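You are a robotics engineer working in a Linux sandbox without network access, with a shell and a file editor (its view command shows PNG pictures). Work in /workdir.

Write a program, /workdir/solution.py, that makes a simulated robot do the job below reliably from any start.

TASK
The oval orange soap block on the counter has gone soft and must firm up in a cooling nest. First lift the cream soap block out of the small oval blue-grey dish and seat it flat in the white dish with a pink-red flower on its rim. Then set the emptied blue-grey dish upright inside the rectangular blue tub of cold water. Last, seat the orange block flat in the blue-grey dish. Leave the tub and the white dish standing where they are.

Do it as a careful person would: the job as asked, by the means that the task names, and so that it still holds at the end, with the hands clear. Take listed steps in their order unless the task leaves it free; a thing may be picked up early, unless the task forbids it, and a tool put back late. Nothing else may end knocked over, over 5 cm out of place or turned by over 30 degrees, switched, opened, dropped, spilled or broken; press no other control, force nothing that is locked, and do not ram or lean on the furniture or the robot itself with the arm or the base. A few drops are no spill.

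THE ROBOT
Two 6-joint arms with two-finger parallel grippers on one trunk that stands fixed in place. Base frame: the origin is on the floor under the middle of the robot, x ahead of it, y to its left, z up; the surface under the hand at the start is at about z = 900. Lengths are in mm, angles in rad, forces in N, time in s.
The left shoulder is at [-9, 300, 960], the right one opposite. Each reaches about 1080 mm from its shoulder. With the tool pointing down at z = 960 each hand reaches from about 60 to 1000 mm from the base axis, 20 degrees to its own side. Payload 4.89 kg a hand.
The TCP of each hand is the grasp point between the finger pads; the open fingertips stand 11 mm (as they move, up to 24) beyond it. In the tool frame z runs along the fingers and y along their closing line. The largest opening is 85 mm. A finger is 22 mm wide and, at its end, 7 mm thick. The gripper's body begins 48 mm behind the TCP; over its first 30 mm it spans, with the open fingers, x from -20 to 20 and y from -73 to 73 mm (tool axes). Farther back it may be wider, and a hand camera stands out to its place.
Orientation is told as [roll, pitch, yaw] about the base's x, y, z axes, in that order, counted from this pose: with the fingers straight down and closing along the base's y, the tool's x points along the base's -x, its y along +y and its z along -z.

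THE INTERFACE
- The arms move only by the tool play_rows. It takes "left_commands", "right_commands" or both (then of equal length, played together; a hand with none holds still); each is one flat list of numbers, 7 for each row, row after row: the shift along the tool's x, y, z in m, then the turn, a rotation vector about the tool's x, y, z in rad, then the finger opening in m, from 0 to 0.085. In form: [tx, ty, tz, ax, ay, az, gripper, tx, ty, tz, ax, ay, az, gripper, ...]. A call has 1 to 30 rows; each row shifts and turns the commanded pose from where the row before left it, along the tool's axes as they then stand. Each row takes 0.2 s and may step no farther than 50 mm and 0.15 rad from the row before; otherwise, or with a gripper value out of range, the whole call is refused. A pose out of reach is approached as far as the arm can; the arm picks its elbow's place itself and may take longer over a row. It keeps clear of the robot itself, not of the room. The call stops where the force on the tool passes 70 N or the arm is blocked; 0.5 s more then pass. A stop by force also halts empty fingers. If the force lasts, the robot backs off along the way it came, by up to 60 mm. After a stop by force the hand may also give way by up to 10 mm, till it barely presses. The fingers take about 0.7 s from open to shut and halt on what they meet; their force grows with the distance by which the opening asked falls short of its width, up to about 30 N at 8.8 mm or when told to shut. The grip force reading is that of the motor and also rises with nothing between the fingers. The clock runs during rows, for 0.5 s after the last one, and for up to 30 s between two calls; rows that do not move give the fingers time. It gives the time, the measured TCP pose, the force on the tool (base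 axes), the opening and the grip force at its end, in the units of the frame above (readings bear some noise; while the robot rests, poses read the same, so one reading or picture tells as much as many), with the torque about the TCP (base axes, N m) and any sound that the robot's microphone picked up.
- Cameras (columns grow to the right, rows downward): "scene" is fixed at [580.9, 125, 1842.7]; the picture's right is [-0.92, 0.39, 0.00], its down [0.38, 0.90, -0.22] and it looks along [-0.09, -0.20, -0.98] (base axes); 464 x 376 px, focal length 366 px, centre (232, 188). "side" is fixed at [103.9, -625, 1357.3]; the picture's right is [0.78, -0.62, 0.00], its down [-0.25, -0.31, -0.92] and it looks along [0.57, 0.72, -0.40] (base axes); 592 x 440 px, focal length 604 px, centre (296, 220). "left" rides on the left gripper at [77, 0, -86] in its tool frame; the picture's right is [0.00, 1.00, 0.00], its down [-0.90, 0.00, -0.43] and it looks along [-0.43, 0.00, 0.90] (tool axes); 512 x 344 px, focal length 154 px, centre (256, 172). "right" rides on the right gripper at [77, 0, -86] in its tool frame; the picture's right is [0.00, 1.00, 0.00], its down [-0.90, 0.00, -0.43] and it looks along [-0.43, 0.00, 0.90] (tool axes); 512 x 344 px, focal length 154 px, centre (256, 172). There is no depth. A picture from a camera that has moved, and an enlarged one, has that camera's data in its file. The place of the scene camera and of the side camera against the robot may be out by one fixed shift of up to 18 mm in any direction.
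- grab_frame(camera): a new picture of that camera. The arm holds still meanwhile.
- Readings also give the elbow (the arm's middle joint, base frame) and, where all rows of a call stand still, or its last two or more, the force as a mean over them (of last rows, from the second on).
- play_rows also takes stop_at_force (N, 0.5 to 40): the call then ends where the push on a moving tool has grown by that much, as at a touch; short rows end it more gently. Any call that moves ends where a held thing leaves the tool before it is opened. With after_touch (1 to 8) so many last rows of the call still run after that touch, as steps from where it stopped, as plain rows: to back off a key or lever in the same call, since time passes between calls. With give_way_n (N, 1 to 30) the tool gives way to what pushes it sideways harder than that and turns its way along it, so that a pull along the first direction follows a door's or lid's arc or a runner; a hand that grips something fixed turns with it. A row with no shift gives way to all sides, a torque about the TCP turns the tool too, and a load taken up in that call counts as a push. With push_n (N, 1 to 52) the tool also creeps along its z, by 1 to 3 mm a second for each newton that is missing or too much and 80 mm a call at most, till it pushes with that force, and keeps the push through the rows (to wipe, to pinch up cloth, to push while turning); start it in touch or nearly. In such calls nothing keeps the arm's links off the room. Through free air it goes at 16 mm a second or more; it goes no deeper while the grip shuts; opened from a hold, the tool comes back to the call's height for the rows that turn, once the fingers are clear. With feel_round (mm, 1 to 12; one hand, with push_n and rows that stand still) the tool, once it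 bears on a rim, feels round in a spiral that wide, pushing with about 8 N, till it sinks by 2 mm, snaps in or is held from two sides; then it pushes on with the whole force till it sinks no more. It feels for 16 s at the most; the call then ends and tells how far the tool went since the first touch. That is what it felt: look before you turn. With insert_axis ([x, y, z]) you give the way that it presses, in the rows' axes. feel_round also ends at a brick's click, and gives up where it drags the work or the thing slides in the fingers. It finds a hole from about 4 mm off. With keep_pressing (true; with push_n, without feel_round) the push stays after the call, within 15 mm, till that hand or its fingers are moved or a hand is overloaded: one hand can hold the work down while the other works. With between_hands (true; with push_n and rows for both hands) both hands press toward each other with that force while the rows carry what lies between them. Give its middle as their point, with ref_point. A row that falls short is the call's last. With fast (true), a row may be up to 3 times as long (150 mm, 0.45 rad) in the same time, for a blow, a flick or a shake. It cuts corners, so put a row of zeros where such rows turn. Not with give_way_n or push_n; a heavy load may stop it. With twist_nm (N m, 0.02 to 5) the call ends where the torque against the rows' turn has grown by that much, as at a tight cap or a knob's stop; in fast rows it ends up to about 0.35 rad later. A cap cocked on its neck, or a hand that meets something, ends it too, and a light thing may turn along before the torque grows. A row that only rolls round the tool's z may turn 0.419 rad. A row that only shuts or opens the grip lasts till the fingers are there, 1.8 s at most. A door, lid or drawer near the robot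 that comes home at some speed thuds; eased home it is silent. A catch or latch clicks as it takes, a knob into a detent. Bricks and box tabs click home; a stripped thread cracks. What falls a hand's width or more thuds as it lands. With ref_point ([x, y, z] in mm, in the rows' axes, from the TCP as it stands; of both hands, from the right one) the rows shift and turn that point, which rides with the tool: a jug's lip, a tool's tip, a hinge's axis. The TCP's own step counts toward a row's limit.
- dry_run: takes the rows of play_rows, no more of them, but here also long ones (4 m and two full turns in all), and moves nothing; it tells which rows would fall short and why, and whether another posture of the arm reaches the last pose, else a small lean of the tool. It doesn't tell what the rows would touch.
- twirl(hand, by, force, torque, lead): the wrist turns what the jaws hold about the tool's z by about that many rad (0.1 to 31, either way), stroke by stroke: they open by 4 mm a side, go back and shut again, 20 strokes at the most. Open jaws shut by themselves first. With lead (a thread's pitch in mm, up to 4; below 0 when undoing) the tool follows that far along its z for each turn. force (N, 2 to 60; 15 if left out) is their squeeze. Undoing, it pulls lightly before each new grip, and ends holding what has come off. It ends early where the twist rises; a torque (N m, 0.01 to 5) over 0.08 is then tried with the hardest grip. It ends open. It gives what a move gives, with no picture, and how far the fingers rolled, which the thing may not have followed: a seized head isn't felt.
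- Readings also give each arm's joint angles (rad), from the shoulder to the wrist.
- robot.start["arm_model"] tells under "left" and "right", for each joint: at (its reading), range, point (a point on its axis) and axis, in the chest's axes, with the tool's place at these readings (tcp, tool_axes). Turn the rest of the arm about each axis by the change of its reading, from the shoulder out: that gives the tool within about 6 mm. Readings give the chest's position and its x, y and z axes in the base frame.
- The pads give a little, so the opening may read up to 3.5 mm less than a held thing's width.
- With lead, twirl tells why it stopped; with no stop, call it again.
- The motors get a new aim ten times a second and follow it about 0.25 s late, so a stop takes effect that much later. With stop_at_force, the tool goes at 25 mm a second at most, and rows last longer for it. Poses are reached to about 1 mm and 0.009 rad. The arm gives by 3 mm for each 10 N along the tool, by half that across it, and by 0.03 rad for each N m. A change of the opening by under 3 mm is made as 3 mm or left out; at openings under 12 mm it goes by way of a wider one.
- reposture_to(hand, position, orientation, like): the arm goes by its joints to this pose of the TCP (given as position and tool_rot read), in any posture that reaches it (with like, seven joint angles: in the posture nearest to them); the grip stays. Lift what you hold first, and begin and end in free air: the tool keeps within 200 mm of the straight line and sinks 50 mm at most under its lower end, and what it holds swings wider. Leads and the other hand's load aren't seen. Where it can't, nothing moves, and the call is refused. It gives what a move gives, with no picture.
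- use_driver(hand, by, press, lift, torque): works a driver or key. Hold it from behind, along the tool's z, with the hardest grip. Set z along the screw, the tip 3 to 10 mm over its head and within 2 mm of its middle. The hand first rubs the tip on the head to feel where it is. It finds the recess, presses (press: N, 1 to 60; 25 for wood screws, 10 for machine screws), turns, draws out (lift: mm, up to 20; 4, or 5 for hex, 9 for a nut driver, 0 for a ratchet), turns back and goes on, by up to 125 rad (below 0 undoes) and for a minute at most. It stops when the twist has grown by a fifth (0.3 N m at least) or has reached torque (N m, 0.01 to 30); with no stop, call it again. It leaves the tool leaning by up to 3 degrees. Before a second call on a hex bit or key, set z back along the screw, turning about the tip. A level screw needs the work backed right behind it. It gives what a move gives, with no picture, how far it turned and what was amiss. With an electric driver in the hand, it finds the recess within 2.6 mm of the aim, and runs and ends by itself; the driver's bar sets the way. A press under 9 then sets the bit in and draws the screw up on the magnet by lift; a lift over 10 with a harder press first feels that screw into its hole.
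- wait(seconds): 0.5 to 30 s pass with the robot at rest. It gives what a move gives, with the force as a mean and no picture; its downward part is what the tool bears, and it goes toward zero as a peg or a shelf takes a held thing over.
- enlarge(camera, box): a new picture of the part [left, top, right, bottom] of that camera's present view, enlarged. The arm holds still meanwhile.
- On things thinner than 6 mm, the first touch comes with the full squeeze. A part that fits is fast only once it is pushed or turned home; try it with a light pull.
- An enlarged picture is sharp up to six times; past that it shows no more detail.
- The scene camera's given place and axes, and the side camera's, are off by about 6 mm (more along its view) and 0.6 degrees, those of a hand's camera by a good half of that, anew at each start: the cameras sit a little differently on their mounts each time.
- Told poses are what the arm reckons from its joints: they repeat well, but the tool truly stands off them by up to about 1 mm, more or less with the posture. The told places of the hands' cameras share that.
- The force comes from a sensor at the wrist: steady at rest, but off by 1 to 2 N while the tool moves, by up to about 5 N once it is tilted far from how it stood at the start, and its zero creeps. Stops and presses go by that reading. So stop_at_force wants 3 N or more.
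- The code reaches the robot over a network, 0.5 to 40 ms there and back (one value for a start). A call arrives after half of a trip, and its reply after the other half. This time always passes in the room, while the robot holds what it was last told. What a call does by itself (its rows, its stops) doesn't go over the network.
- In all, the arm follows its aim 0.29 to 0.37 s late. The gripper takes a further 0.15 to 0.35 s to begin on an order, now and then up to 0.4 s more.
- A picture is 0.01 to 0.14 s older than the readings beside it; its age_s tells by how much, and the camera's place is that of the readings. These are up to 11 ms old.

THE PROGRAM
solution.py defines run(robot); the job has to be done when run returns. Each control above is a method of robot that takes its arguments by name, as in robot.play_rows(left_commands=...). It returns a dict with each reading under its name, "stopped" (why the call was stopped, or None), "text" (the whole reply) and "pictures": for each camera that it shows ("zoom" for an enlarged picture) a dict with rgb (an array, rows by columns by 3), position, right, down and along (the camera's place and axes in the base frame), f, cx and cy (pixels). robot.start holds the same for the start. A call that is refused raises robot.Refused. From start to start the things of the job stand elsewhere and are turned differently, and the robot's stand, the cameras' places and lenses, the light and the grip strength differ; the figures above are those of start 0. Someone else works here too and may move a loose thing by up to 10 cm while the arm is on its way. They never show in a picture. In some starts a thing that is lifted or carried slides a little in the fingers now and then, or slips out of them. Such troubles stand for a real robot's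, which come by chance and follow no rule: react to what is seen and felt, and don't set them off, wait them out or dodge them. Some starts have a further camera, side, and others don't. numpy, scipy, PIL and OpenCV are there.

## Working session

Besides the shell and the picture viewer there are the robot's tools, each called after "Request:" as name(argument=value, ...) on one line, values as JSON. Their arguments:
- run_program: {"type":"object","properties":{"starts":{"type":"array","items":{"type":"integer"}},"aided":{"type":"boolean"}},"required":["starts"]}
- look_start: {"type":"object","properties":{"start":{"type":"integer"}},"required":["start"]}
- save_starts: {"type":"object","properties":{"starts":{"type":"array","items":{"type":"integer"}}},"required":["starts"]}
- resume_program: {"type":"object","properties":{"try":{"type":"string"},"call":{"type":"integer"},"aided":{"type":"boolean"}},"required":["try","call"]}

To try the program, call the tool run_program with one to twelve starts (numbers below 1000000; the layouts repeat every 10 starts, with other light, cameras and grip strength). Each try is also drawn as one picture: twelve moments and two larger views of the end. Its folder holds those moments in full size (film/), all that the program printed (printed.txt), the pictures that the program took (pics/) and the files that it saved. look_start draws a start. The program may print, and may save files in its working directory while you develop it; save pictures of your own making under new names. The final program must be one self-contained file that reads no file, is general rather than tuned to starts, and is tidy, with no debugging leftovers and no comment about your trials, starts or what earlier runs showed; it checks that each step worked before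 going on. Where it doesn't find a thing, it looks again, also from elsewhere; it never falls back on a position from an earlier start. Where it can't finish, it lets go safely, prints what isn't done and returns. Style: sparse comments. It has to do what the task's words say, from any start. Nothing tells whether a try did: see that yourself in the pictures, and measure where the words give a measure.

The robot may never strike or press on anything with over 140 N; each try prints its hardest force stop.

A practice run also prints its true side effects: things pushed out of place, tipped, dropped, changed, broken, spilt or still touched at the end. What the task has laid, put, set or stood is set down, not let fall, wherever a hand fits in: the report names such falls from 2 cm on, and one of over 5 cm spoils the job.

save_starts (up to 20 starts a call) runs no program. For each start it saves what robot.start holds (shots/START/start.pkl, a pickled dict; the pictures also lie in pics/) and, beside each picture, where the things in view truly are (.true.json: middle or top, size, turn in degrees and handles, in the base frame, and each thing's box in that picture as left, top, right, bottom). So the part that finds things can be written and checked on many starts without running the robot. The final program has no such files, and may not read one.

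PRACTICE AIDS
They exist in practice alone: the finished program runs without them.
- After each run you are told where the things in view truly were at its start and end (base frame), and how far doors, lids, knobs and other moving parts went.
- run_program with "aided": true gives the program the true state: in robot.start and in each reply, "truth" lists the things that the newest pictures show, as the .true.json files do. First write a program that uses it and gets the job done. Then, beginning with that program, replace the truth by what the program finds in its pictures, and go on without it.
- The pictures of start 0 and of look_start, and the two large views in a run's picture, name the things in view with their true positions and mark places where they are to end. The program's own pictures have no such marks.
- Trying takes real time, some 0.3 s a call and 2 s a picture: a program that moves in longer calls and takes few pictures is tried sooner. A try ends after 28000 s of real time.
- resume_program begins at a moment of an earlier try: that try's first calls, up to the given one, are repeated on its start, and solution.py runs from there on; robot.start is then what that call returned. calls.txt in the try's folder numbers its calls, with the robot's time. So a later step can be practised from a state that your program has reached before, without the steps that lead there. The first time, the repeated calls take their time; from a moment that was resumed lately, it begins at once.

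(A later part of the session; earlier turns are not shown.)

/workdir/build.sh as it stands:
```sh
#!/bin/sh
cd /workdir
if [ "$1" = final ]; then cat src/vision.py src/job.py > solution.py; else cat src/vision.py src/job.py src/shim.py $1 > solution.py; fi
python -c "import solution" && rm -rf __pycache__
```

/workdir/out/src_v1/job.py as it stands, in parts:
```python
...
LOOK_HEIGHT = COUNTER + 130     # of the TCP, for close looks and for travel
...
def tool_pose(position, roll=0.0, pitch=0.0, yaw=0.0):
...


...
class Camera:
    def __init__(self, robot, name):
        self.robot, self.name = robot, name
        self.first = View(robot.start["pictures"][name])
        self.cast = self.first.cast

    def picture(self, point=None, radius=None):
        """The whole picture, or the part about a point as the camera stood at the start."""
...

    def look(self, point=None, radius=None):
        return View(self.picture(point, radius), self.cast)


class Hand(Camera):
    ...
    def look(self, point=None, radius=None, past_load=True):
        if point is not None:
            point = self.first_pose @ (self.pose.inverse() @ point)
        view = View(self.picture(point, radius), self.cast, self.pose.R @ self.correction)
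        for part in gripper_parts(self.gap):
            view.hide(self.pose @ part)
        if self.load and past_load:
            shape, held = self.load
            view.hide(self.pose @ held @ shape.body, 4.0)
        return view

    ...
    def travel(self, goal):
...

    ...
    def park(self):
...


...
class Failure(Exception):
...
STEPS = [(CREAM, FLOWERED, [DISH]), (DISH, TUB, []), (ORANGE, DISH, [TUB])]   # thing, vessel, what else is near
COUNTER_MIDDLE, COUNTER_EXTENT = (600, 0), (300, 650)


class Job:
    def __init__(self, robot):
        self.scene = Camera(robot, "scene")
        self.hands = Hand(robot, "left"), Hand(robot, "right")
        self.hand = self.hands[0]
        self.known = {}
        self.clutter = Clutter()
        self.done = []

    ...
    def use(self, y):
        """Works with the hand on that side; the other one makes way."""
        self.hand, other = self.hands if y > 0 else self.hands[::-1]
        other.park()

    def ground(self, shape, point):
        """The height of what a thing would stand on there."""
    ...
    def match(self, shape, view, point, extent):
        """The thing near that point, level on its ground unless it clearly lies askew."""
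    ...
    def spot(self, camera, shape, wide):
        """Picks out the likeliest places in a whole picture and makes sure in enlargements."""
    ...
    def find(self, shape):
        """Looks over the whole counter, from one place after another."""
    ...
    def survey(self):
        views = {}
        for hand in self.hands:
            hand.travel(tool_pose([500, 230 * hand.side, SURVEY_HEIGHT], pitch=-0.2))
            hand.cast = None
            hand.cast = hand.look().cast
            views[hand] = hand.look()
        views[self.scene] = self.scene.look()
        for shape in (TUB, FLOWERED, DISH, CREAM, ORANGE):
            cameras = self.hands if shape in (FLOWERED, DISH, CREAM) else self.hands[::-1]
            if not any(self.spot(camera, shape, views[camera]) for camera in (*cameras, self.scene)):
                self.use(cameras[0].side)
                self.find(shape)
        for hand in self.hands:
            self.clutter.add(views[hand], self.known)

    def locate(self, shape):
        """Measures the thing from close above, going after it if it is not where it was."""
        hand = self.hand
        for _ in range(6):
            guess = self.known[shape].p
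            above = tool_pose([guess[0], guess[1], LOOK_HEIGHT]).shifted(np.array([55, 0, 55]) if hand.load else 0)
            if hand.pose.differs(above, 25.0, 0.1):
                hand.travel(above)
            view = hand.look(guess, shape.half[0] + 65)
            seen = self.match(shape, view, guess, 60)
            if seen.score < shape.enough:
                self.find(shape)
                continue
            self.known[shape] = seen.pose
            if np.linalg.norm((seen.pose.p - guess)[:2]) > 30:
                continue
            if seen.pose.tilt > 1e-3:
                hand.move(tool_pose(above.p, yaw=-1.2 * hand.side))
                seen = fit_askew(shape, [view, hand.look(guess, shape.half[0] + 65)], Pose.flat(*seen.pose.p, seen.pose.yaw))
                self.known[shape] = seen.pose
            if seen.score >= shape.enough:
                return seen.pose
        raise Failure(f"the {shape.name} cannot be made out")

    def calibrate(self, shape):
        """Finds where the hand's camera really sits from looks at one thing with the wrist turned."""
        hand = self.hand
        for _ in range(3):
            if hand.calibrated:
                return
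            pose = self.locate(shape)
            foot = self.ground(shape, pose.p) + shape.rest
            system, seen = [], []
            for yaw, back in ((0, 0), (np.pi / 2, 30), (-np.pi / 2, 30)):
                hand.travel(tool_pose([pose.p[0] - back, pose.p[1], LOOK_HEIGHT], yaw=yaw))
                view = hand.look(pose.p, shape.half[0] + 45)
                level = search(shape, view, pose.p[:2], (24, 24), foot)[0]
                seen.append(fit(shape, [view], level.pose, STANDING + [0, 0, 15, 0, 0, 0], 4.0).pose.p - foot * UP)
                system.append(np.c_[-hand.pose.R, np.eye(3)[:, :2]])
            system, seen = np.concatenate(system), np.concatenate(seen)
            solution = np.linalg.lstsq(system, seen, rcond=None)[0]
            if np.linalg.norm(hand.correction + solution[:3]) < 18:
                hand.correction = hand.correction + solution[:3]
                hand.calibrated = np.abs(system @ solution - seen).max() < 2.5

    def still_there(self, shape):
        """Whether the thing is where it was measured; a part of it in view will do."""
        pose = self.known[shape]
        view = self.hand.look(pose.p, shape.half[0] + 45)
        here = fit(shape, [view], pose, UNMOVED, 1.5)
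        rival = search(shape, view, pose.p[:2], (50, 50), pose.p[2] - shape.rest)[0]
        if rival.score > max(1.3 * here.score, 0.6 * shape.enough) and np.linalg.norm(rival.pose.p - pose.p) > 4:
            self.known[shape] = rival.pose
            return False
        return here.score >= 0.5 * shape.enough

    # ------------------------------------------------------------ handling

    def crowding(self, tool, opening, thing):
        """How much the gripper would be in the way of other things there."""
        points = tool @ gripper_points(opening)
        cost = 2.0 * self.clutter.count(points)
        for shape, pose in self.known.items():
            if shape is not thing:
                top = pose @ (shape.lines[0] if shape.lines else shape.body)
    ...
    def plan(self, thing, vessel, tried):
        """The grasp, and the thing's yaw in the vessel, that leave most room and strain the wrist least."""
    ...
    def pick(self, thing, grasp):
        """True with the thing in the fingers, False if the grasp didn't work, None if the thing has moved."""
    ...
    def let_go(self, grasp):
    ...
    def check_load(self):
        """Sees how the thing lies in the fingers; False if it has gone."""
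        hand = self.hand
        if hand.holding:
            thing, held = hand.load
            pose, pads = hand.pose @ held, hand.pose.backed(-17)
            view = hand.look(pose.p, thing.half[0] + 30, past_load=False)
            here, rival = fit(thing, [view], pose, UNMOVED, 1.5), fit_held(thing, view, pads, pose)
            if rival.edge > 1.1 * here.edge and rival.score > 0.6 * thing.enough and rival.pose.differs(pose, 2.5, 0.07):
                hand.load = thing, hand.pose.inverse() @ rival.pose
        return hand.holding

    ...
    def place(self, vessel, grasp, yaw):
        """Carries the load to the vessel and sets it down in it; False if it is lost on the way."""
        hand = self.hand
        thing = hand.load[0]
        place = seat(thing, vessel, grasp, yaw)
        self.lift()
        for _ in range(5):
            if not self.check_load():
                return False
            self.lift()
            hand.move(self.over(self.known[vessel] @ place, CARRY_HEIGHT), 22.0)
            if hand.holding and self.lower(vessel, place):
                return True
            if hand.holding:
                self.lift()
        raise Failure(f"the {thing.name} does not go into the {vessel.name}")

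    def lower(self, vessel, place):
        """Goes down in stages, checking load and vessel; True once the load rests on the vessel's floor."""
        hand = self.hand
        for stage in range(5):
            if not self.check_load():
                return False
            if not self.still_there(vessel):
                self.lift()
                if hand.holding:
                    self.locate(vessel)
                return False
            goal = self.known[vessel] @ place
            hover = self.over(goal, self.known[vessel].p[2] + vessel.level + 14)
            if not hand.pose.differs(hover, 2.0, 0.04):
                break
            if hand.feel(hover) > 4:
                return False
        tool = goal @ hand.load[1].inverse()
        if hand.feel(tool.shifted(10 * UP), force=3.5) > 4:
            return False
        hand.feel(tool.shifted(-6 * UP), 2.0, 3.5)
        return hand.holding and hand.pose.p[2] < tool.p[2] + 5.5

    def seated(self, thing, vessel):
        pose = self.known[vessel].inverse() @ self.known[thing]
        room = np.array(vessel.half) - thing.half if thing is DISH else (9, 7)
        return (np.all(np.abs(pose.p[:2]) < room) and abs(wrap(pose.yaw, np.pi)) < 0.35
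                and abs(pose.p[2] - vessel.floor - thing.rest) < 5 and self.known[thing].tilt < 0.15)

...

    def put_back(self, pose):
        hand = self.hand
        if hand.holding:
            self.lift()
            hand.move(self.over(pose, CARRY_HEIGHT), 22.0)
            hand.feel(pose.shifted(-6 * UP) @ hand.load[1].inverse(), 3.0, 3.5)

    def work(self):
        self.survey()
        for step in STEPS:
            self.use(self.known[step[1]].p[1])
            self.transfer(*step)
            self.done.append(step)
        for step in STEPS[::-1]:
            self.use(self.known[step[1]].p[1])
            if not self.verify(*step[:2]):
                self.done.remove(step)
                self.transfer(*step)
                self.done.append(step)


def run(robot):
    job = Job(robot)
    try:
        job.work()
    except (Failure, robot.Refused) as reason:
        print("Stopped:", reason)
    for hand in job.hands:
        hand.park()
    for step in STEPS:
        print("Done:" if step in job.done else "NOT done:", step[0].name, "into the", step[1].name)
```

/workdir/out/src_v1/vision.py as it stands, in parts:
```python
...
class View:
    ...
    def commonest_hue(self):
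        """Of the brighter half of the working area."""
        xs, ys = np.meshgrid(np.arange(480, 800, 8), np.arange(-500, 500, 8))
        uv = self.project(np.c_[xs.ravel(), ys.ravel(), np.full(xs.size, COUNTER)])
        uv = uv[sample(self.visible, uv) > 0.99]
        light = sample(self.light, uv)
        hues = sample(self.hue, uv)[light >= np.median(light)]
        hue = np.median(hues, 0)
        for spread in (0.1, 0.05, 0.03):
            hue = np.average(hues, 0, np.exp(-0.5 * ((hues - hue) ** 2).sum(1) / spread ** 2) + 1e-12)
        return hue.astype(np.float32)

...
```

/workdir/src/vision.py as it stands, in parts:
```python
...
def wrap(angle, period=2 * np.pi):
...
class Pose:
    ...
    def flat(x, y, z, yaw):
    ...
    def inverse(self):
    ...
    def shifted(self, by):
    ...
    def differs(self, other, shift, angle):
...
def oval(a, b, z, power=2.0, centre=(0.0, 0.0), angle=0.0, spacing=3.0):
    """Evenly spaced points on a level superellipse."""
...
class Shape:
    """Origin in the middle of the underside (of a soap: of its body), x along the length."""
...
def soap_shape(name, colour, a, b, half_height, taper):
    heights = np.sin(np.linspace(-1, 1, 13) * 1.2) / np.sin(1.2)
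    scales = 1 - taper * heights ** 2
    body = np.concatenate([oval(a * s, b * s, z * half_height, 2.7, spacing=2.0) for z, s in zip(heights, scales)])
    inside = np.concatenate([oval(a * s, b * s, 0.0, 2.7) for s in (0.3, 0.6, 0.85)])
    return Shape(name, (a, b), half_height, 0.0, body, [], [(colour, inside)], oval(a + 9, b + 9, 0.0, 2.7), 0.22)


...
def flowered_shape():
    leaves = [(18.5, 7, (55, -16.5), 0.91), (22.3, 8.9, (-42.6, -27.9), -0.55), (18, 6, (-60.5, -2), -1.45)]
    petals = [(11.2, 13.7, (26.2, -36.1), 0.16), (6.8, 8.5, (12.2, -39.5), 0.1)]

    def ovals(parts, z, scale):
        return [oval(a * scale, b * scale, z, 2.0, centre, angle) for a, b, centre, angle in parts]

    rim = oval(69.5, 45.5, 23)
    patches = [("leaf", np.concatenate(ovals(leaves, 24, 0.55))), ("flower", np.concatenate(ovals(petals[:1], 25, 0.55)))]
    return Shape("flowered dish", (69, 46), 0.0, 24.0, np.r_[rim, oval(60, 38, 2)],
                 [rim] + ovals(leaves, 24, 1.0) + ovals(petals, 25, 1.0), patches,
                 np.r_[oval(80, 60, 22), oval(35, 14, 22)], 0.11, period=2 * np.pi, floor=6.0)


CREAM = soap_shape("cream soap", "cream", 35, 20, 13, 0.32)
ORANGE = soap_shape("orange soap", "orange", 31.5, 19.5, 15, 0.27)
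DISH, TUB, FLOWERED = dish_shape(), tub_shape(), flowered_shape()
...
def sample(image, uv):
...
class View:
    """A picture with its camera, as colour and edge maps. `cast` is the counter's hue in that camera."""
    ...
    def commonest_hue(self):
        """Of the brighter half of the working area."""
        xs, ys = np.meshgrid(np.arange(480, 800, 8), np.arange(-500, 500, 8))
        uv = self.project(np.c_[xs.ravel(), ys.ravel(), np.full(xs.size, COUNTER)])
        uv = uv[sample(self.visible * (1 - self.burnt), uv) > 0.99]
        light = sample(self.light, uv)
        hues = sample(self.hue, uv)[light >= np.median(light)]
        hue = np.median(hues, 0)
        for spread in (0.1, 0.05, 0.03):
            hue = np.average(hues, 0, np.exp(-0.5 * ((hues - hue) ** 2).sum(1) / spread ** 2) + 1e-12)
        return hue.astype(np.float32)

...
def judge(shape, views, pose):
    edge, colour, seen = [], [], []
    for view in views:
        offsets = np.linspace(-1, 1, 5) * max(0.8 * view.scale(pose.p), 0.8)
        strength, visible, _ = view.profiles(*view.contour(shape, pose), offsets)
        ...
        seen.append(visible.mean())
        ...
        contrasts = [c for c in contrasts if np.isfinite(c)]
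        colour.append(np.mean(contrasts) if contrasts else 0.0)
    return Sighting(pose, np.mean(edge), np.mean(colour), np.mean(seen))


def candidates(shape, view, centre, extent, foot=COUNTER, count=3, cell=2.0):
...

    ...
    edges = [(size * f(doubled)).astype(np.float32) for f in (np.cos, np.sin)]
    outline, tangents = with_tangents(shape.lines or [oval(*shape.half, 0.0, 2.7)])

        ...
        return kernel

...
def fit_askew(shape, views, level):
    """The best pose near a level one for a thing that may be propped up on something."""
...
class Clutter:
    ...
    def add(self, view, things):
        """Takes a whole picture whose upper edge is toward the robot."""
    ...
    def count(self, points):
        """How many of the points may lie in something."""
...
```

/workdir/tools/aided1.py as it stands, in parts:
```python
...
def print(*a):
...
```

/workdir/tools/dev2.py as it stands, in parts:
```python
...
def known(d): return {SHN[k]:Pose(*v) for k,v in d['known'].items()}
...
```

```bash
cd /workdir && python - <<'EOF'
def sub(s,a,b):
    assert s.count(a)==1,(s.count(a),a)
    return s.replace(a,b)
s=open('src/vision.py').read()
s=sub(s,'''    body = np.concatenate([oval(a * s, b * s, z * half_height, 2.7, spacing=2.0) for z, s in zip(heights, scales)])
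    inside = np.concatenate([oval(a * s, b * s, 0.0, 2.7) for s in (0.3, 0.6, 0.85)])
    return Shape(name, (a, b), half_height, 0.0, body, [], [(colour, inside)], oval(a + 9, b + 9, 0.0, 2.7), 0.22)''',
'''    body = np.concatenate([oval(a * s, b * s, z * half_height, 2.6, spacing=2.0) for z, s in zip(heights, scales)])
    inside = np.concatenate([oval(a * s, b * s, 0.0, 2.6) for s in (0.3, 0.6, 0.85)])
    return Shape(name, (a, b), half_height, 0.0, body, [], [(colour, inside)], oval(a + 9, b + 9, 0.0, 2.6), 0.19)''')
s=sub(s,'"cream", 35, 20, 13, 0.32','"cream", 34.7, 20, 13, 0.36')
s=sub(s,'"orange", 31.5, 19.5, 15, 0.27','"orange", 32, 19.5, 15, 0.33')
s=sub(s,'oval(*shape.half, 0.0, 2.7)','oval(*shape.half, 0.0, 2.6)')
s=sub(s,'0.11, period=2 * np.pi','0.14, period=2 * np.pi')
s=sub(s,'if contrasts else 0.0','if contrasts else 0.3')
s=sub(s,'''        uv = uv[sample(self.visible * (1 - self.burnt), uv) > 0.99]
''','''        uv = uv[sample(self.visible, uv) > 0.99]
        burnt = sample(self.burnt, uv)
        uv = uv[burnt <= np.percentile(burnt, 15)]
''')
open('src/vision.py','w').write(s)

s=open('src/job.py').read()
s=sub(s,'''        self.first = View(robot.start["pictures"][name])
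        self.cast = self.first.cast
''','''        self.first = View(robot.start["pictures"][name], np.zeros(2, np.float32))
        self.cast = None
''')
s=sub(s,'''    def look(self, point=None, radius=None):
        return View(self.picture(point, radius), self.cast)
''','''    def look(self, point=None, radius=None, correction=0.0):
        view = View(self.picture(point, radius), self.cast, correction)
        self.cast = view.cast
        return view
''')
s=sub(s,"view = View(self.picture(point, radius), self.cast, self.pose.R @ self.correction)","view = super().look(point, radius, self.pose.R @ self.correction)")
s=sub(s,'''            hand.cast = None
            hand.cast = hand.look().cast
''','')
s=sub(s,'''        self.known = {}
''','''        self.known = {}
        self.missed = {}    # where a thing last seemed not to be
''')
old=s[s.index("    def locate(self, shape):"):s.index("    def calibrate(self, shape):")]
s=sub(s,old,'''    def look_down_on(self, shape, yaw):
        hand = self.hand
        point = self.known[shape].p
        above = tool_pose([point[0] - 20 * abs(yaw), point[1], LOOK_HEIGHT], yaw=yaw)
        if hand.load:
            above = above.shifted(above.R @ [-25, 0, -55])
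        if hand.pose.differs(above, 25.0, 0.1):
            hand.travel(above)
        return hand.look(point, shape.half[0] + 65)

    def locate(self, shape):
        """Measures the thing from close above, going after it if it is not where it was."""
        yaws = self.hand.side * np.array([0, -1.2, 1.2])
        for _ in range(7):
            guess = self.known[shape].p
            view = self.look_down_on(shape, yaws[0])
            seen = self.match(shape, view, guess, 60)
            if seen.score >= shape.enough:
                self.known[shape] = seen.pose
                if np.linalg.norm((seen.pose.p - guess)[:2]) > 30:
                    continue
                if seen.pose.tilt > 1e-3:
                    views = [view, self.look_down_on(shape, yaws[1])]
                    seen = fit_askew(shape, views, Pose.flat(*seen.pose.p, seen.pose.yaw))
                if seen.score >= shape.enough:
                    self.known[shape] = seen.pose
                    return seen.pose
            self.find(shape)
            if np.linalg.norm((self.known[shape].p - guess)[:2]) < 30:
                yaws = np.roll(yaws, -1)
        raise Failure(f"the {shape.name} cannot be made out")

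''')
old=s[s.index("        if rival.score > max(1.3 * here.score"):s.index("    # ------------------------------------------------------------ handling")]
s=sub(s,old,'''        moved = rival.score > max(1.3 * here.score, 0.6 * shape.enough) and np.linalg.norm(rival.pose.p - pose.p) > 4
        if not moved and here.score >= 0.5 * shape.enough:
            return True
        if np.linalg.norm(self.missed.get(shape, np.inf) - pose.p) < 4:
            return True     # missed here before and then found unmoved: the view is poor
        self.missed[shape] = pose.p
        if moved:
            self.known[shape] = rival.pose
        return False

''')
s=sub(s,'''            if rival.edge > 1.1 * here.edge and rival.score > 0.6 * thing.enough and rival.pose.differs(pose, 2.5, 0.07):''',
'''            if rival.edge > 1.2 * here.edge and rival.score > 0.6 * thing.enough:''')
s=sub(s,"for stage in range(5)","for _ in range(5)")
old=s[s.index("    def seated(self, thing, vessel):"):s.index("    def put_back(self, pose):")]
s=sub(s,old,'''    def seated(self, thing, vessel, slack):
        """Whether the thing lies flat on the vessel's floor; a soap within `slack` of the middle."""
        pose = self.known[vessel].inverse() @ self.known[thing]
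        room = np.array(vessel.half) - thing.half if thing is DISH else slack
        return (np.all(np.abs(pose.p[:2]) < room) and abs(wrap(pose.yaw, np.pi)) < slack / 22
                and abs(pose.p[2] - vessel.floor - thing.rest) < 5 and self.known[thing].tilt < 0.15)

    def verify(self, thing, vessel, slack):
        try:
            self.locate(vessel)
            self.locate(thing)
        except Failure:
            self.hand.park()
            wide = self.scene.look()
            if not (self.spot(self.scene, vessel, wide) and self.spot(self.scene, thing, wide)):
                raise
        return self.seated(thing, vessel, slack)

    def transfer(self, thing, vessel, near):
        hand = self.use((self.known[thing].p[1] + self.known[vessel].p[1]) / 2)
        self.calibrate(TUB if vessel is DISH else vessel)
        tried, slack = [], NEAT
        for _ in range(10):
            for shape in sorted([thing, vessel, *near], key=lambda s: -s.half[0]):
                self.locate(shape)
                if shape in (thing, vessel):
                    self.clutter.add(hand.look(), self.known)
            cost, grasp, yaw = self.plan(thing, vessel, tried)
            if cost > 25 and self.seated(thing, vessel, PASSABLE):
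                return      # in place already, with little room to take it up again
            start = self.known[thing]
            picked = self.pick(thing, grasp)
            if picked is False:
                tried.append(grasp)
            if not picked:
                continue
            try:
                placed = self.place(vessel, grasp, yaw)
            except Exception:
                self.put_back(start)
                raise
            finally:
                self.let_go(grasp)
            if placed:
                if self.verify(thing, vessel, slack):
                    return
                slack = min(slack + 1.5, PASSABLE)
        raise Failure(f"the {thing.name} could not be seated in the {vessel.name}")

''')
old=s[s.index("    def work(self):"):]
s=sub(s,old,'''    def work(self):
        self.survey()
        for step in STEPS:
            self.transfer(*step)
            self.done.append(step)
        for step in STEPS[::-1]:
            self.use(self.known[step[1]].p[1])
            self.done.remove(step)
            if not self.verify(*step[:2], PASSABLE):
                self.transfer(*step)
            self.done.append(step)


def run(robot):
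    job = Job(robot)
    try:
        job.work()
    except (Failure, robot.Refused) as reason:
        print("Stopped:", reason)
    for hand in job.hands:
        hand.park()
    for step in STEPS:
        print("Done:" if step in job.done else "NOT done:", step[0].name, "into the", step[1].name)
''')
s=sub(s,'''        other.park()
''','''        other.park()
        return self.hand
''')
s=sub(s,'''COUNTER_MIDDLE, COUNTER_EXTENT = (600, 0), (300, 650)
''','''COUNTER_MIDDLE, COUNTER_EXTENT = (600, 0), (300, 650)
NEAT, PASSABLE = 4.5, 8.0   # how far off the middle of its dish a soap may lie
''')
open('src/job.py','w').write(s)
EOF
./build.sh && cd tools && python u6.py && python b1.py ../out/b_new0.pkl && python b1s.py ../out/b_new0.pkl
```

```text
007_start0 48 blue-g [ 0.2 -0.8 11.6  0.1 -4.7] [ 1.3  0.3 -1.7  1.7 -0.9] 0.07 0.42 ratio 5.62 gap 16.5
007_start0 50 blue-g [ 0.4 -0.8 12.5  0.1 -5. ] [ 1.5  0.5 -0.8  1.8 -0.3] 0.07 0.42 ratio 6.12 gap 16.7
007_start0 52 blue-g [ -1.3   5.8  10.1   9.3 -14.6] [ 4.6 -1.2 -2.5 -1.1  0.6] 0.30 0.46 ratio 1.53 gap 10.8
007_start0 54 blue-g [ 2.6 -3.3  3.9  4.2 -7.6] [ 6.3 -1.  -1.9 -3.7 -0.1] 0.33 0.40 ratio 1.22 gap 4.9
007_start8 58 orange [ 1.6  0.4  2.5  0.5 -2.5] [ 1.6 -0.3 -0.1  0.2 -2.3] 0.54 0.57 ratio 1.05 gap 2.3
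007_start8 59 orange [ 1.3 -0.6  2.2 -0.  -4.9] [ 1.2 -0.2  0.8  0.7 -1.8] 0.51 0.58 ratio 1.15 gap 2.0
007_start8 61 orange [ 1.  -0.3  0.2  0.4 -6.9] [ 1.1 -0.3  1.   0.6 -3.2] 0.56 0.58 ratio 1.04 gap 1.4
007_start8 63 orange [ 1.  -1.1 -0.7  0.3 -6.9] [ 1.1 -1.2  0.1  0.3 -3.1] 0.55 0.58 ratio 1.05 gap 1.5
008_start22 27 cream  [ 0.4 -0.7  0.   0.2  0.1] [ -1.6   0.2 -16.5  -1.5  30.2] 0.34 0.36 ratio 1.07 gap 20.1
008_start22 28 cream  [ 2.5 -2.5 -6.6 -4.2 -6.7] [ 2.2 -0.7 -1.5 -0.1  0.5] 0.30 0.41 ratio 1.34 gap 5.7
008_start22 30 cream  [ 2.  -1.4 -3.6 -0.5 -0.9] [ 1.6 -0.3 -2.4 -0.9  0.7] 0.42 0.43 ratio 1.01 gap 0.8
008_start23 39 blue-g [ 1.   0.7 -0.5 -0.4 -1.5] [ 1.  -0.3 -2.1  0.1  0.4] 0.34 0.36 ratio 1.07 gap 2.4
008_start23 41 blue-g [ 0.3  0.9 -0.8 -0.4 -0.7] [-0.4 -0.7 -1.7 -0.2  1.3] 0.37 0.40 ratio 1.07 gap 2.7
008_start24 43 blue-g [ 1.3 -0.4 -0.5  0.2 -0.9] [ 0.9  0.6 -3.2  0.5  1.2] 0.51 0.53 ratio 1.04 gap 1.8
008_start25 27 cream  [ 0.3 -0.5 -2.6 -0.4 -0.8] [-0.6 -0.8 -1.6 -0.7  0.6] 0.47 0.48 ratio 1.01 gap 0.8
008_start25 56 orange [ 1.4 -0.1 -3.2 -0.4 -9.7] [-0.3 -0.  -1.1 -0.1 -2.5] 0.60 0.61 ratio 1.00 gap 0.9
008_start25 58 orange [ 2.2 -0.4 -3.6 -0.3 -9.8] [ 0.5 -0.4 -0.6 -0.2 -3.8] 0.64 0.65 ratio 1.02 gap 1.0
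354 1789 71.73718333244324
== ../out/b_new0.pkl
blue tub        true 115 score [0.45 0.49 0.57 0.64] edge [0.54 0.55 0.67] col [0.7  0.89 0.95] | false score [0.02 0.02] edge [0.3  0.36] col [0.12 0.15] | off 6
blue-grey dish  true 122 score [0.19 0.2  0.25 0.37] edge [0.28 0.29 0.49] col [0.62 0.66 0.81] | false score [0.05 0.06] edge [0.34 0.36] col [0.2  0.21] | off 0
cream soap      true 113 score [0.24 0.32 0.43 0.56] edge [0.36 0.45 0.59] col [0.66 0.72 0.96] | false score [0.04 0.06] edge [0.6  0.67] col [0.26 0.29] | off 2
flowered dish   true 118 score [0.28 0.28 0.3  0.37] edge [0.37 0.43 0.51] col [0.59 0.6  0.76] | false score [0.07 0.07] edge [0.36 0.37] col [0.45 0.46] | off 12
orange soap     true  50 score [0.59 0.61 0.62 0.68] edge [0.65 0.66 0.72] col [0.85 0.85 0.94] | false score [0.12 0.12] edge [0.52 0.6 ] col [0.39 0.41] | off 0
```

```bash
cd /workdir && ./build.sh && grep -c "development shim" solution.py && grep -n "def look_down_on" solution.py
```

```text
1
726:    def look_down_on(self, shape, yaw):
```

Request:
run_program(starts=[21,22,123,150,157,124], aided=true)

```text
start 21: the program ran to its end; ended at 215 s after 195 calls; force stops 0; side effects: none; picture: runs/012_start21/film.png
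truly, at the start (base frame, mm): milk soap bar middle [530.0, 120.0, 929.0], turned 178.0 degrees; flower dish top [451.0, 261.0, 906.0], turned -29.0 degrees; soap dish middle [530.0, 120.0, 914.0], turned 90.0 degrees; tablet tub top [511.0, -135.0, 904.0], turned -175.0 degrees; honey soap bar middle [590.0, -262.0, 915.0], turned 128.0 degrees; grey dish top [530.0, 120.0, 916.0], turned 90.0 degrees; laundry tablet tub middle [511.0, -135.0, 925.0], turned -175.0 degrees; clothes peg jaw middle [467.0, -348.0, 905.0], turned to -0.0 degrees (shut 0.0, open 11.0); clothes peg middle [472.0, -352.0, 905.0], turned -130.0 degrees; heated roller middle [629.0, -360.0, 929.0], turned -90.0 degrees; heated roller middle [752.0, -229.0, 973.0], turned -90.0 degrees; heated roller middle [752.0, -283.0, 973.0], turned -90.0 degrees; flowered soap dish middle [451.0, 261.0, 912.0], turned -29.0 degrees; roller heater lid middle [778.0, -310.0, 1007.0], turned to -0.0 degrees (shut 0.0, open 100.0); heated roller middle [752.0, -337.0, 973.0], turned -90.0 degrees; make-up mirror head middle [819.0, 310.0, 1150.0], turned to 0.0 degrees (shut -35.0, open 35.0)
truly, at the end (base frame, mm): milk soap bar middle [451.0, 262.0, 919.0], turned -120.0 degrees; flower dish top [451.0, 261.0, 906.0], turned -29.0 degrees; soap dish middle [522.0, -134.0, 918.0], turned 95.0 degrees; tablet tub top [511.0, -135.0, 904.0], turned -175.0 degrees; honey soap bar middle [670.0, -264.0, 915.0], turned 128.0 degrees; grey dish top [522.0, -134.0, 920.0], turned 95.0 degrees; clothes peg jaw middle [467.0, -348.0, 905.0], turned to -0.0 degrees (shut 0.0, open 11.0); clothes peg middle [472.0, -352.0, 905.0], turned -130.0 degrees; make-up sponge middle [519.0, 420.0, 914.0]; clothes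 peg jaw middle [496.0, -451.0, 905.0], turned to -0.0 degrees (shut 0.0, open 11.0); clothes peg middle [502.0, -449.0, 905.0], turned -70.0 degrees; flowered soap dish middle [451.0, 261.0, 912.0], turned -29.0 degrees; heated roller middle [629.0, -360.0, 929.0], turned -90.0 degrees; face powder compact lid middle [599.0, 540.0, 915.0], turned to -0.0 degrees (shut 0.0, open 150.0); face powder compact middle [599.0, 540.0, 905.0], turned -78.0 degrees; laundry tablet tub middle [511.0, -135.0, 925.0], turned -175.0 degrees
truly, parts that move: clothes peg jaw turns from 0 (shut) to 11 (open) degrees: -0 at the start, -0 to -0 on the way, -0 at the end; roller heater lid turns from 0 (shut) to 100 (open) degrees: -0 at the start, -0 to -0 on the way, -0 at the end; make-up mirror head turns from -35 (shut) to 35 (open) degrees: 0 at the start, 0 to 0 on the way, 0 at the end; clothes peg jaw turns from 0 (shut) to 11 (open) degrees: -0 at the start, -0 to -0 on the way, -0 at the end; clothes peg jaw turns from 0 (shut) to 11 (open) degrees: -0 at the start, -0 to -0 on the way, -0 at the end; roller heater switch turns from -7 (shut) to 7 (open) degrees: -7 at the start, -7 to -7 on the way, -7 at the end; face powder compact lid turns from 0 (shut) to 150 (open) degrees: -0 at the start, -0 to -0 on the way, -0 at the end; make-up mirror switch turns from -7 (shut) to 7 (open) degrees: -7 at the start, -7 to -7 on the way, -7 at the end
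Stopped: the orange soap could not be seated in the blue-grey dish
Done: cream soap into the flowered dish
Done: blue-grey dish into the blue tub
NOT done: orange soap into the blue-grey dish

start 22: the program ran to its end; ended at 170 s after 136 calls; force stops 0; side effects: none; picture: runs/012_start22/film.png
truly, at the start (base frame, mm): milk soap bar middle [480.0, 70.0, 929.0], turned 178.0 degrees; flower dish top [581.0, 299.0, 906.0], turned -151.0 degrees; soap dish middle [480.0, 70.0, 914.0], turned 90.0 degrees; tablet tub top [451.0, -148.0, 904.0], turned 10.0 degrees; honey soap bar middle [495.0, -298.0, 915.0], turned -121.0 degrees; grey dish top [480.0, 70.0, 916.0], turned 90.0 degrees; laundry tablet tub middle [451.0, -148.0, 925.0], turned 10.0 degrees; heated roller middle [702.0, -279.0, 973.0], turned -90.0 degrees; make-up mirror head middle [769.0, 260.0, 1150.0], turned to 0.0 degrees (shut -35.0, open 35.0); straightener top arm middle [673.0, -40.0, 945.0], turned to 9.0 degrees (shut 0.0, open 9.0); heated roller middle [702.0, -333.0, 973.0], turned -90.0 degrees; flowered soap dish middle [581.0, 299.0, 912.0], turned -151.0 degrees; heated roller middle [756.0, -279.0, 973.0], turned -90.0 degrees; roller heater lid middle [728.0, -360.0, 1007.0], turned to -0.0 degrees (shut 0.0, open 100.0); make-up sponge middle [469.0, 370.0, 914.0]; heated roller middle [579.0, -410.0, 929.0], turned -90.0 degrees
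truly, at the end (base frame, mm): milk soap bar middle [581.0, 300.0, 919.0], turned 120.0 degrees; flower dish top [581.0, 299.0, 906.0], turned -151.0 degrees; soap dish middle [441.0, -150.0, 918.0], turned 101.0 degrees; tablet tub top [451.0, -148.0, 904.0], turned 10.0 degrees; honey soap bar middle [439.0, -149.0, 935.0], turned -169.0 degrees; grey dish top [441.0, -150.0, 920.0], turned 101.0 degrees; make-up sponge middle [469.0, 370.0, 914.0]; clothes peg jaw middle [417.0, -398.0, 905.0], turned to -0.0 degrees (shut 0.0, open 11.0); clothes peg middle [422.0, -402.0, 905.0], turned -130.0 degrees; heated roller middle [579.0, -410.0, 929.0], turned -90.0 degrees; clothes peg middle [452.0, -499.0, 905.0], turned -70.0 degrees; clothes peg jaw middle [446.0, -501.0, 905.0], turned to -0.0 degrees (shut 0.0, open 11.0); face powder compact lid middle [549.0, 490.0, 915.0], turned to -0.0 degrees (shut 0.0, open 150.0); face powder compact middle [549.0, 490.0, 905.0], turned -78.0 degrees; flowered soap dish middle [581.0, 299.0, 912.0], turned -151.0 degrees; mask spatula middle [448.0, 570.0, 902.0], turned -85.0 degrees
truly, parts that move: make-up mirror head turns from -35 (shut) to 35 (open) degrees: 0 at the start, 0 to 0 on the way, 0 at the end; straightener top arm turns from 0 (shut) to 9 (open) degrees: 9 at the start, 9 to 9 on the way, 9 at the end; roller heater lid turns from 0 (shut) to 100 (open) degrees: -0 at the start, -0 to -0 on the way, -0 at the end; clothes peg jaw turns from 0 (shut) to 11 (open) degrees: -0 at the start, -0 to -0 on the way, -0 at the end; clothes peg jaw turns from 0 (shut) to 11 (open) degrees: -0 at the start, -0 to -0 on the way, -0 at the end; make-up mirror switch turns from -7 (shut) to 7 (open) degrees: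 -7 at the start, -7 to -7 on the way, -7 at the end; face powder compact lid turns from 0 (shut) to 150 (open) degrees: -0 at the start, -0 to -0 on the way, -0 at the end; clothes peg jaw turns from 0 (shut) to 11 (open) degrees: -0 at the start, -0 to -0 on the way, -0 at the end
Done: cream soap into the flowered dish
Done: blue-grey dish into the blue tub
Done: orange soap into the blue-grey dish

start 123: the program ran to its end; ended at 167 s after 140 calls; force stops 0; side effects: none; picture: runs/012_start123/film.png
truly, at the start (base frame, mm): milk soap bar middle [580.0, 70.0, 929.0], turned 178.0 degrees; flower dish top [641.0, 284.0, 906.0], turned 91.0 degrees; soap dish middle [580.0, 70.0, 914.0], turned 90.0 degrees; tablet tub top [698.0, -162.0, 904.0], turned -3.0 degrees; honey soap bar middle [642.0, -260.0, 915.0], turned -12.0 degrees; grey dish top [580.0, 70.0, 916.0], turned 90.0 degrees; laundry tablet tub middle [698.0, -162.0, 925.0], turned -3.0 degrees; clothes peg jaw middle [517.0, -398.0, 905.0], turned to -0.0 degrees (shut 0.0, open 11.0); make-up sponge middle [569.0, 370.0, 914.0]; clothes peg middle [522.0, -402.0, 905.0], turned -130.0 degrees; flowered soap dish middle [641.0, 284.0, 912.0], turned 91.0 degrees; heated roller middle [802.0, -279.0, 973.0], turned -90.0 degrees; heated roller middle [679.0, -410.0, 929.0], turned -90.0 degrees; make-up mirror head middle [869.0, 260.0, 1150.0], turned to 0.0 degrees (shut -35.0, open 35.0); heated roller middle [802.0, -333.0, 973.0], turned -90.0 degrees; roller heater lid middle [828.0, -360.0, 1007.0], turned to -0.0 degrees (shut 0.0, open 100.0)
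truly, at the end (base frame, mm): milk soap bar middle [640.0, 284.0, 919.0], turned -178.0 degrees; flower dish top [641.0, 284.0, 906.0], turned 91.0 degrees; soap dish middle [711.0, -163.0, 918.0], turned 87.0 degrees; tablet tub top [698.0, -162.0, 904.0], turned -3.0 degrees; honey soap bar middle [713.0, -162.0, 935.0], turned -4.0 degrees; grey dish top [711.0, -163.0, 920.0], turned 87.0 degrees; clothes peg jaw middle [517.0, -398.0, 905.0], turned to -0.0 degrees (shut 0.0, open 11.0); clothes peg middle [522.0, -402.0, 905.0], turned -130.0 degrees; make-up sponge middle [569.0, 370.0, 914.0]; clothes peg jaw middle [546.0, -501.0, 905.0], turned to -0.0 degrees (shut 0.0, open 11.0); clothes peg middle [552.0, -499.0, 905.0], turned -70.0 degrees; mask spatula middle [548.0, 570.0, 902.0], turned -85.0 degrees; heated roller middle [679.0, -410.0, 929.0], turned -90.0 degrees; flowered soap dish middle [641.0, 284.0, 912.0], turned 91.0 degrees; face powder compact lid middle [649.0, 490.0, 915.0], turned to -0.0 degrees (shut 0.0, open 150.0); face powder compact middle [649.0, 490.0, 905.0], turned -78.0 degrees
truly, parts that move: clothes peg jaw turns from 0 (shut) to 11 (open) degrees: -0 at the start, -0 to -0 on the way, -0 at the end; make-up mirror head turns from -35 (shut) to 35 (open) degrees: 0 at the start, 0 to 0 on the way, 0 at the end; roller heater lid turns from 0 (shut) to 100 (open) degrees: -0 at the start, -0 to -0 on the way, -0 at the end; clothes peg jaw turns from 0 (shut) to 11 (open) degrees: -0 at the start, -0 to -0 on the way, -0 at the end; clothes peg jaw turns from 0 (shut) to 11 (open) degrees: -0 at the start, -0 to -0 on the way, -0 at the end; face powder compact lid turns from 0 (shut) to 150 (open) degrees: -0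 at the start, -0 to -0 on the way, -0 at the end; make-up mirror switch turns from -7 (shut) to 7 (open) degrees: -7 at the start, -7 to -7 on the way, -7 at the end; straightener top arm turns from 0 (shut) to 9 (open) degrees: 9 at the start, 9 to 9 on the way, 9 at the end
Done: cream soap into the flowered dish
Done: blue-grey dish into the blue tub
Done: orange soap into the blue-grey dish

start 150: the program ran to its end; ended at 160 s after 126 calls; force stops 0; side effects: none; picture: runs/012_start150/film.png
truly, at the start (base frame, mm): milk soap bar middle [580.0, 20.0, 929.0], turned 178.0 degrees; flower dish top [631.0, 224.0, 906.0], turned 108.0 degrees; soap dish middle [580.0, 20.0, 914.0], turned 90.0 degrees; tablet tub top [691.0, -216.0, 904.0], turned 177.0 degrees; honey soap bar middle [618.0, -327.0, 915.0], turned 4.0 degrees; grey dish top [580.0, 20.0, 916.0], turned 90.0 degrees; flowered soap dish middle [631.0, 224.0, 912.0], turned 108.0 degrees; make-up sponge middle [569.0, 320.0, 914.0]; laundry tablet tub middle [691.0, -216.0, 925.0], turned 177.0 degrees; clothes peg jaw middle [517.0, -448.0, 905.0], turned to -0.0 degrees (shut 0.0, open 11.0); clothes peg middle [522.0, -452.0, 905.0], turned -130.0 degrees; heated roller middle [802.0, -329.0, 973.0], turned -90.0 degrees; heated roller middle [679.0, -460.0, 929.0], turned -90.0 degrees; straightener top arm middle [773.0, -90.0, 945.0], turned to 9.0 degrees (shut 0.0, open 9.0); heated roller middle [802.0, -383.0, 973.0], turned -90.0 degrees; make-up mirror head middle [869.0, 210.0, 1150.0], turned to 0.0 degrees (shut -35.0, open 35.0)
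truly, at the end (base frame, mm): milk soap bar middle [633.0, 225.0, 919.0], turned -162.0 degrees; flower dish top [631.0, 224.0, 906.0], turned 108.0 degrees; soap dish middle [700.0, -217.0, 918.0], turned 87.0 degrees; tablet tub top [691.0, -216.0, 904.0], turned 177.0 degrees; honey soap bar middle [698.0, -215.0, 935.0], turned -3.0 degrees; grey dish top [700.0, -217.0, 920.0], turned 87.0 degrees; clothes peg jaw middle [517.0, -448.0, 905.0], turned to -0.0 degrees (shut 0.0, open 11.0); clothes peg middle [522.0, -452.0, 905.0], turned -130.0 degrees; make-up sponge middle [569.0, 320.0, 914.0]; mask spatula middle [548.0, 520.0, 902.0], turned -85.0 degrees; clothes peg jaw middle [546.0, -551.0, 905.0], turned to -0.0 degrees (shut 0.0, open 11.0); clothes peg middle [552.0, -549.0, 905.0], turned -70.0 degrees; face powder compact lid middle [649.0, 440.0, 915.0], turned to -0.0 degrees (shut 0.0, open 150.0); mixing cup middle [569.0, 590.0, 935.0], turned -90.0 degrees; face powder compact middle [649.0, 440.0, 905.0], turned -78.0 degrees; heated roller middle [679.0, -460.0, 929.0], turned -90.0 degrees
truly, parts that move: clothes peg jaw turns from 0 (shut) to 11 (open) degrees: -0 at the start, -0 to -0 on the way, -0 at the end; straightener top arm turns from 0 (shut) to 9 (open) degrees: 9 at the start, 9 to 9 on the way, 9 at the end; make-up mirror head turns from -35 (shut) to 35 (open) degrees: 0 at the start, 0 to 0 on the way, 0 at the end; face powder compact lid turns from 0 (shut) to 150 (open) degrees: -0 at the start, -0 to -0 on the way, -0 at the end; clothes peg jaw turns from 0 (shut) to 11 (open) degrees: -0 at the start, -0 to -0 on the way, -0 at the end; clothes peg jaw turns from 0 (shut) to 11 (open) degrees: -0 at the start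, -0 to -0 on the way, -0 at the end; make-up mirror switch turns from -7 (shut) to 7 (open) degrees: -7 at the start, -7 to -7 on the way, -7 at the end; hair straightener switch turns from -7 (shut) to 7 (open) degrees: -7 at the start, -7 to -7 on the way, -7 at the end
Done: cream soap into the flowered dish
Done: blue-grey dish into the blue tub
Done: orange soap into the blue-grey dish

start 157: the program ran to its end; ended at 155 s after 126 calls; force stops 0; side effects: none; picture: runs/012_start157/film.png
truly, at the start (base frame, mm): milk soap bar middle [580.0, 70.0, 929.0], turned 178.0 degrees; flower dish top [625.0, 211.0, 906.0], turned 47.0 degrees; soap dish middle [580.0, 70.0, 914.0], turned 90.0 degrees; tablet tub top [500.0, -79.0, 904.0], turned 98.0 degrees; honey soap bar middle [593.0, -218.0, 915.0], turned -45.0 degrees; grey dish top [580.0, 70.0, 916.0], turned 90.0 degrees; flowered soap dish middle [625.0, 211.0, 912.0], turned 47.0 degrees; laundry tablet tub middle [500.0, -79.0, 925.0], turned 98.0 degrees; make-up sponge middle [569.0, 370.0, 914.0]; make-up mirror head middle [869.0, 260.0, 1150.0], turned to 0.0 degrees (shut -35.0, open 35.0); clothes peg jaw middle [517.0, -398.0, 905.0], turned to -0.0 degrees (shut 0.0, open 11.0); clothes peg middle [522.0, -402.0, 905.0], turned -130.0 degrees; face powder compact lid middle [649.0, 490.0, 915.0], turned to -0.0 degrees (shut 0.0, open 150.0); face powder compact middle [649.0, 490.0, 905.0], turned -78.0 degrees; make-up mirror switch middle [823.0, 260.0, 925.0], turned to -7.0 degrees (shut -7.0, open 7.0); heated roller middle [679.0, -410.0, 929.0], turned -90.0 degrees
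truly, at the end (base frame, mm): milk soap bar middle [626.0, 212.0, 919.0], turned 138.0 degrees; flower dish top [625.0, 211.0, 906.0], turned 47.0 degrees; soap dish middle [499.0, -92.0, 918.0], turned 8.0 degrees; tablet tub top [500.0, -79.0, 904.0], turned 98.0 degrees; honey soap bar middle [501.0, -93.0, 935.0], turned -82.0 degrees; grey dish top [499.0, -92.0, 920.0], turned 8.0 degrees; clothes peg jaw middle [517.0, -398.0, 905.0], turned to -0.0 degrees (shut 0.0, open 11.0); clothes peg middle [522.0, -402.0, 905.0], turned -130.0 degrees; make-up sponge middle [569.0, 370.0, 914.0]; clothes peg jaw middle [546.0, -501.0, 905.0], turned to -0.0 degrees (shut 0.0, open 11.0); clothes peg middle [552.0, -499.0, 905.0], turned -70.0 degrees; mask spatula middle [548.0, 570.0, 902.0], turned -85.0 degrees; heated roller middle [679.0, -410.0, 929.0], turned -90.0 degrees; face powder compact lid middle [649.0, 490.0, 915.0], turned to -0.0 degrees (shut 0.0, open 150.0); face powder compact middle [649.0, 490.0, 905.0], turned -78.0 degrees; flowered soap dish middle [625.0, 211.0, 912.0], turned 47.0 degrees
truly, parts that move: make-up mirror head turns from -35 (shut) to 35 (open) degrees: 0 at the start, 0 to 0 on the way, 0 at the end; clothes peg jaw turns from 0 (shut) to 11 (open) degrees: -0 at the start, -0 to -0 on the way, -0 at the end; face powder compact lid turns from 0 (shut) to 150 (open) degrees: -0 at the start, -0 to -0 on the way, -0 at the end; make-up mirror switch turns from -7 (shut) to 7 (open) degrees: -7 at the start, -7 to -7 on the way, -7 at the end; clothes peg jaw turns from 0 (shut) to 11 (open) degrees: -0 at the start, -0 to -0 on the way, -0 at the end; clothes peg jaw turns from 0 (shut) to 11 (open) degrees: -0 at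 the start, -0 to -0 on the way, -0 at the end; straightener top arm turns from 0 (shut) to 9 (open) degrees: 9 at the start, 9 to 9 on the way, 9 at the end; hair straightener switch turns from -7 (shut) to 7 (open) degrees: -7 at the start, -7 to -7 on the way, -7 at the end
Done: cream soap into the flowered dish
Done: blue-grey dish into the blue tub
Done: orange soap into the blue-grey dish

start 124: the program ran to its end; ended at 151 s after 126 calls; force stops 0; side effects: none; picture: runs/012_start124/film.png
truly, at the start (base frame, mm): milk soap bar middle [530.0, 20.0, 929.0], turned 178.0 degrees; flower dish top [638.0, 293.0, 906.0], turned 113.0 degrees; soap dish middle [530.0, 20.0, 914.0], turned 90.0 degrees; tablet tub top [490.0, -126.0, 904.0], turned -91.0 degrees; honey soap bar middle [430.0, -347.0, 915.0], turned -10.0 degrees; grey dish top [530.0, 20.0, 916.0], turned 90.0 degrees; laundry tablet tub middle [490.0, -126.0, 925.0], turned -91.0 degrees; make-up mirror head middle [819.0, 210.0, 1150.0], turned to 0.0 degrees (shut -35.0, open 35.0); make-up sponge middle [519.0, 320.0, 914.0]; heated roller middle [752.0, -329.0, 973.0], turned -90.0 degrees; clothes peg jaw middle [467.0, -448.0, 905.0], turned to -0.0 degrees (shut 0.0, open 11.0); clothes peg middle [472.0, -452.0, 905.0], turned -130.0 degrees; flowered soap dish middle [638.0, 293.0, 912.0], turned 113.0 degrees; heated roller middle [629.0, -460.0, 929.0], turned -90.0 degrees; heated roller middle [752.0, -383.0, 973.0], turned -90.0 degrees; straightener top arm middle [723.0, -90.0, 945.0], turned to 9.0 degrees (shut 0.0, open 9.0)
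truly, at the end (base frame, mm): milk soap bar middle [638.0, 293.0, 919.0], turned -156.0 degrees; flower dish top [638.0, 293.0, 906.0], turned 113.0 degrees; soap dish middle [492.0, -113.0, 918.0], turned 179.0 degrees; tablet tub top [490.0, -126.0, 904.0], turned -91.0 degrees; honey soap bar middle [492.0, -113.0, 935.0], turned 88.0 degrees; grey dish top [492.0, -113.0, 920.0], turned 179.0 degrees; make-up sponge middle [519.0, 320.0, 914.0]; clothes peg jaw middle [467.0, -448.0, 905.0], turned to -0.0 degrees (shut 0.0, open 11.0); clothes peg middle [472.0, -452.0, 905.0], turned -130.0 degrees; mask spatula middle [498.0, 520.0, 902.0], turned -85.0 degrees; face powder compact lid middle [599.0, 440.0, 915.0], turned to -0.0 degrees (shut 0.0, open 150.0); face powder compact middle [599.0, 440.0, 905.0], turned -78.0 degrees; heated roller middle [629.0, -460.0, 929.0], turned -90.0 degrees; clothes peg jaw middle [496.0, -551.0, 905.0], turned to -0.0 degrees (shut 0.0, open 11.0); clothes peg middle [502.0, -549.0, 905.0], turned -70.0 degrees; mixing cup middle [519.0, 590.0, 935.0], turned -90.0 degrees
truly, parts that move: make-up mirror head turns from -35 (shut) to 35 (open) degrees: 0 at the start, 0 to 0 on the way, 0 at the end; clothes peg jaw turns from 0 (shut) to 11 (open) degrees: -0 at the start, -0 to -0 on the way, -0 at the end; straightener top arm turns from 0 (shut) to 9 (open) degrees: 9 at the start, 9 to 9 on the way, 9 at the end; face powder compact lid turns from 0 (shut) to 150 (open) degrees: -0 at the start, -0 to -0 on the way, -0 at the end; clothes peg jaw turns from 0 (shut) to 11 (open) degrees: -0 at the start, -0 to -0 on the way, -0 at the end; clothes peg jaw turns from 0 (shut) to 11 (open) degrees: -0 at the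 start, -0 to -0 on the way, -0 at the end; make-up mirror switch turns from -7 (shut) to 7 (open) degrees: -7 at the start, -7 to -7 on the way, -7 at the end; hair straightener switch turns from -7 (shut) to 7 (open) degrees: -7 at the start, -7 to -7 on the way, -7 at the end
Done: cream soap into the flowered dish
Done: blue-grey dish into the blue tub
Done: orange soap into the blue-grey dish
```

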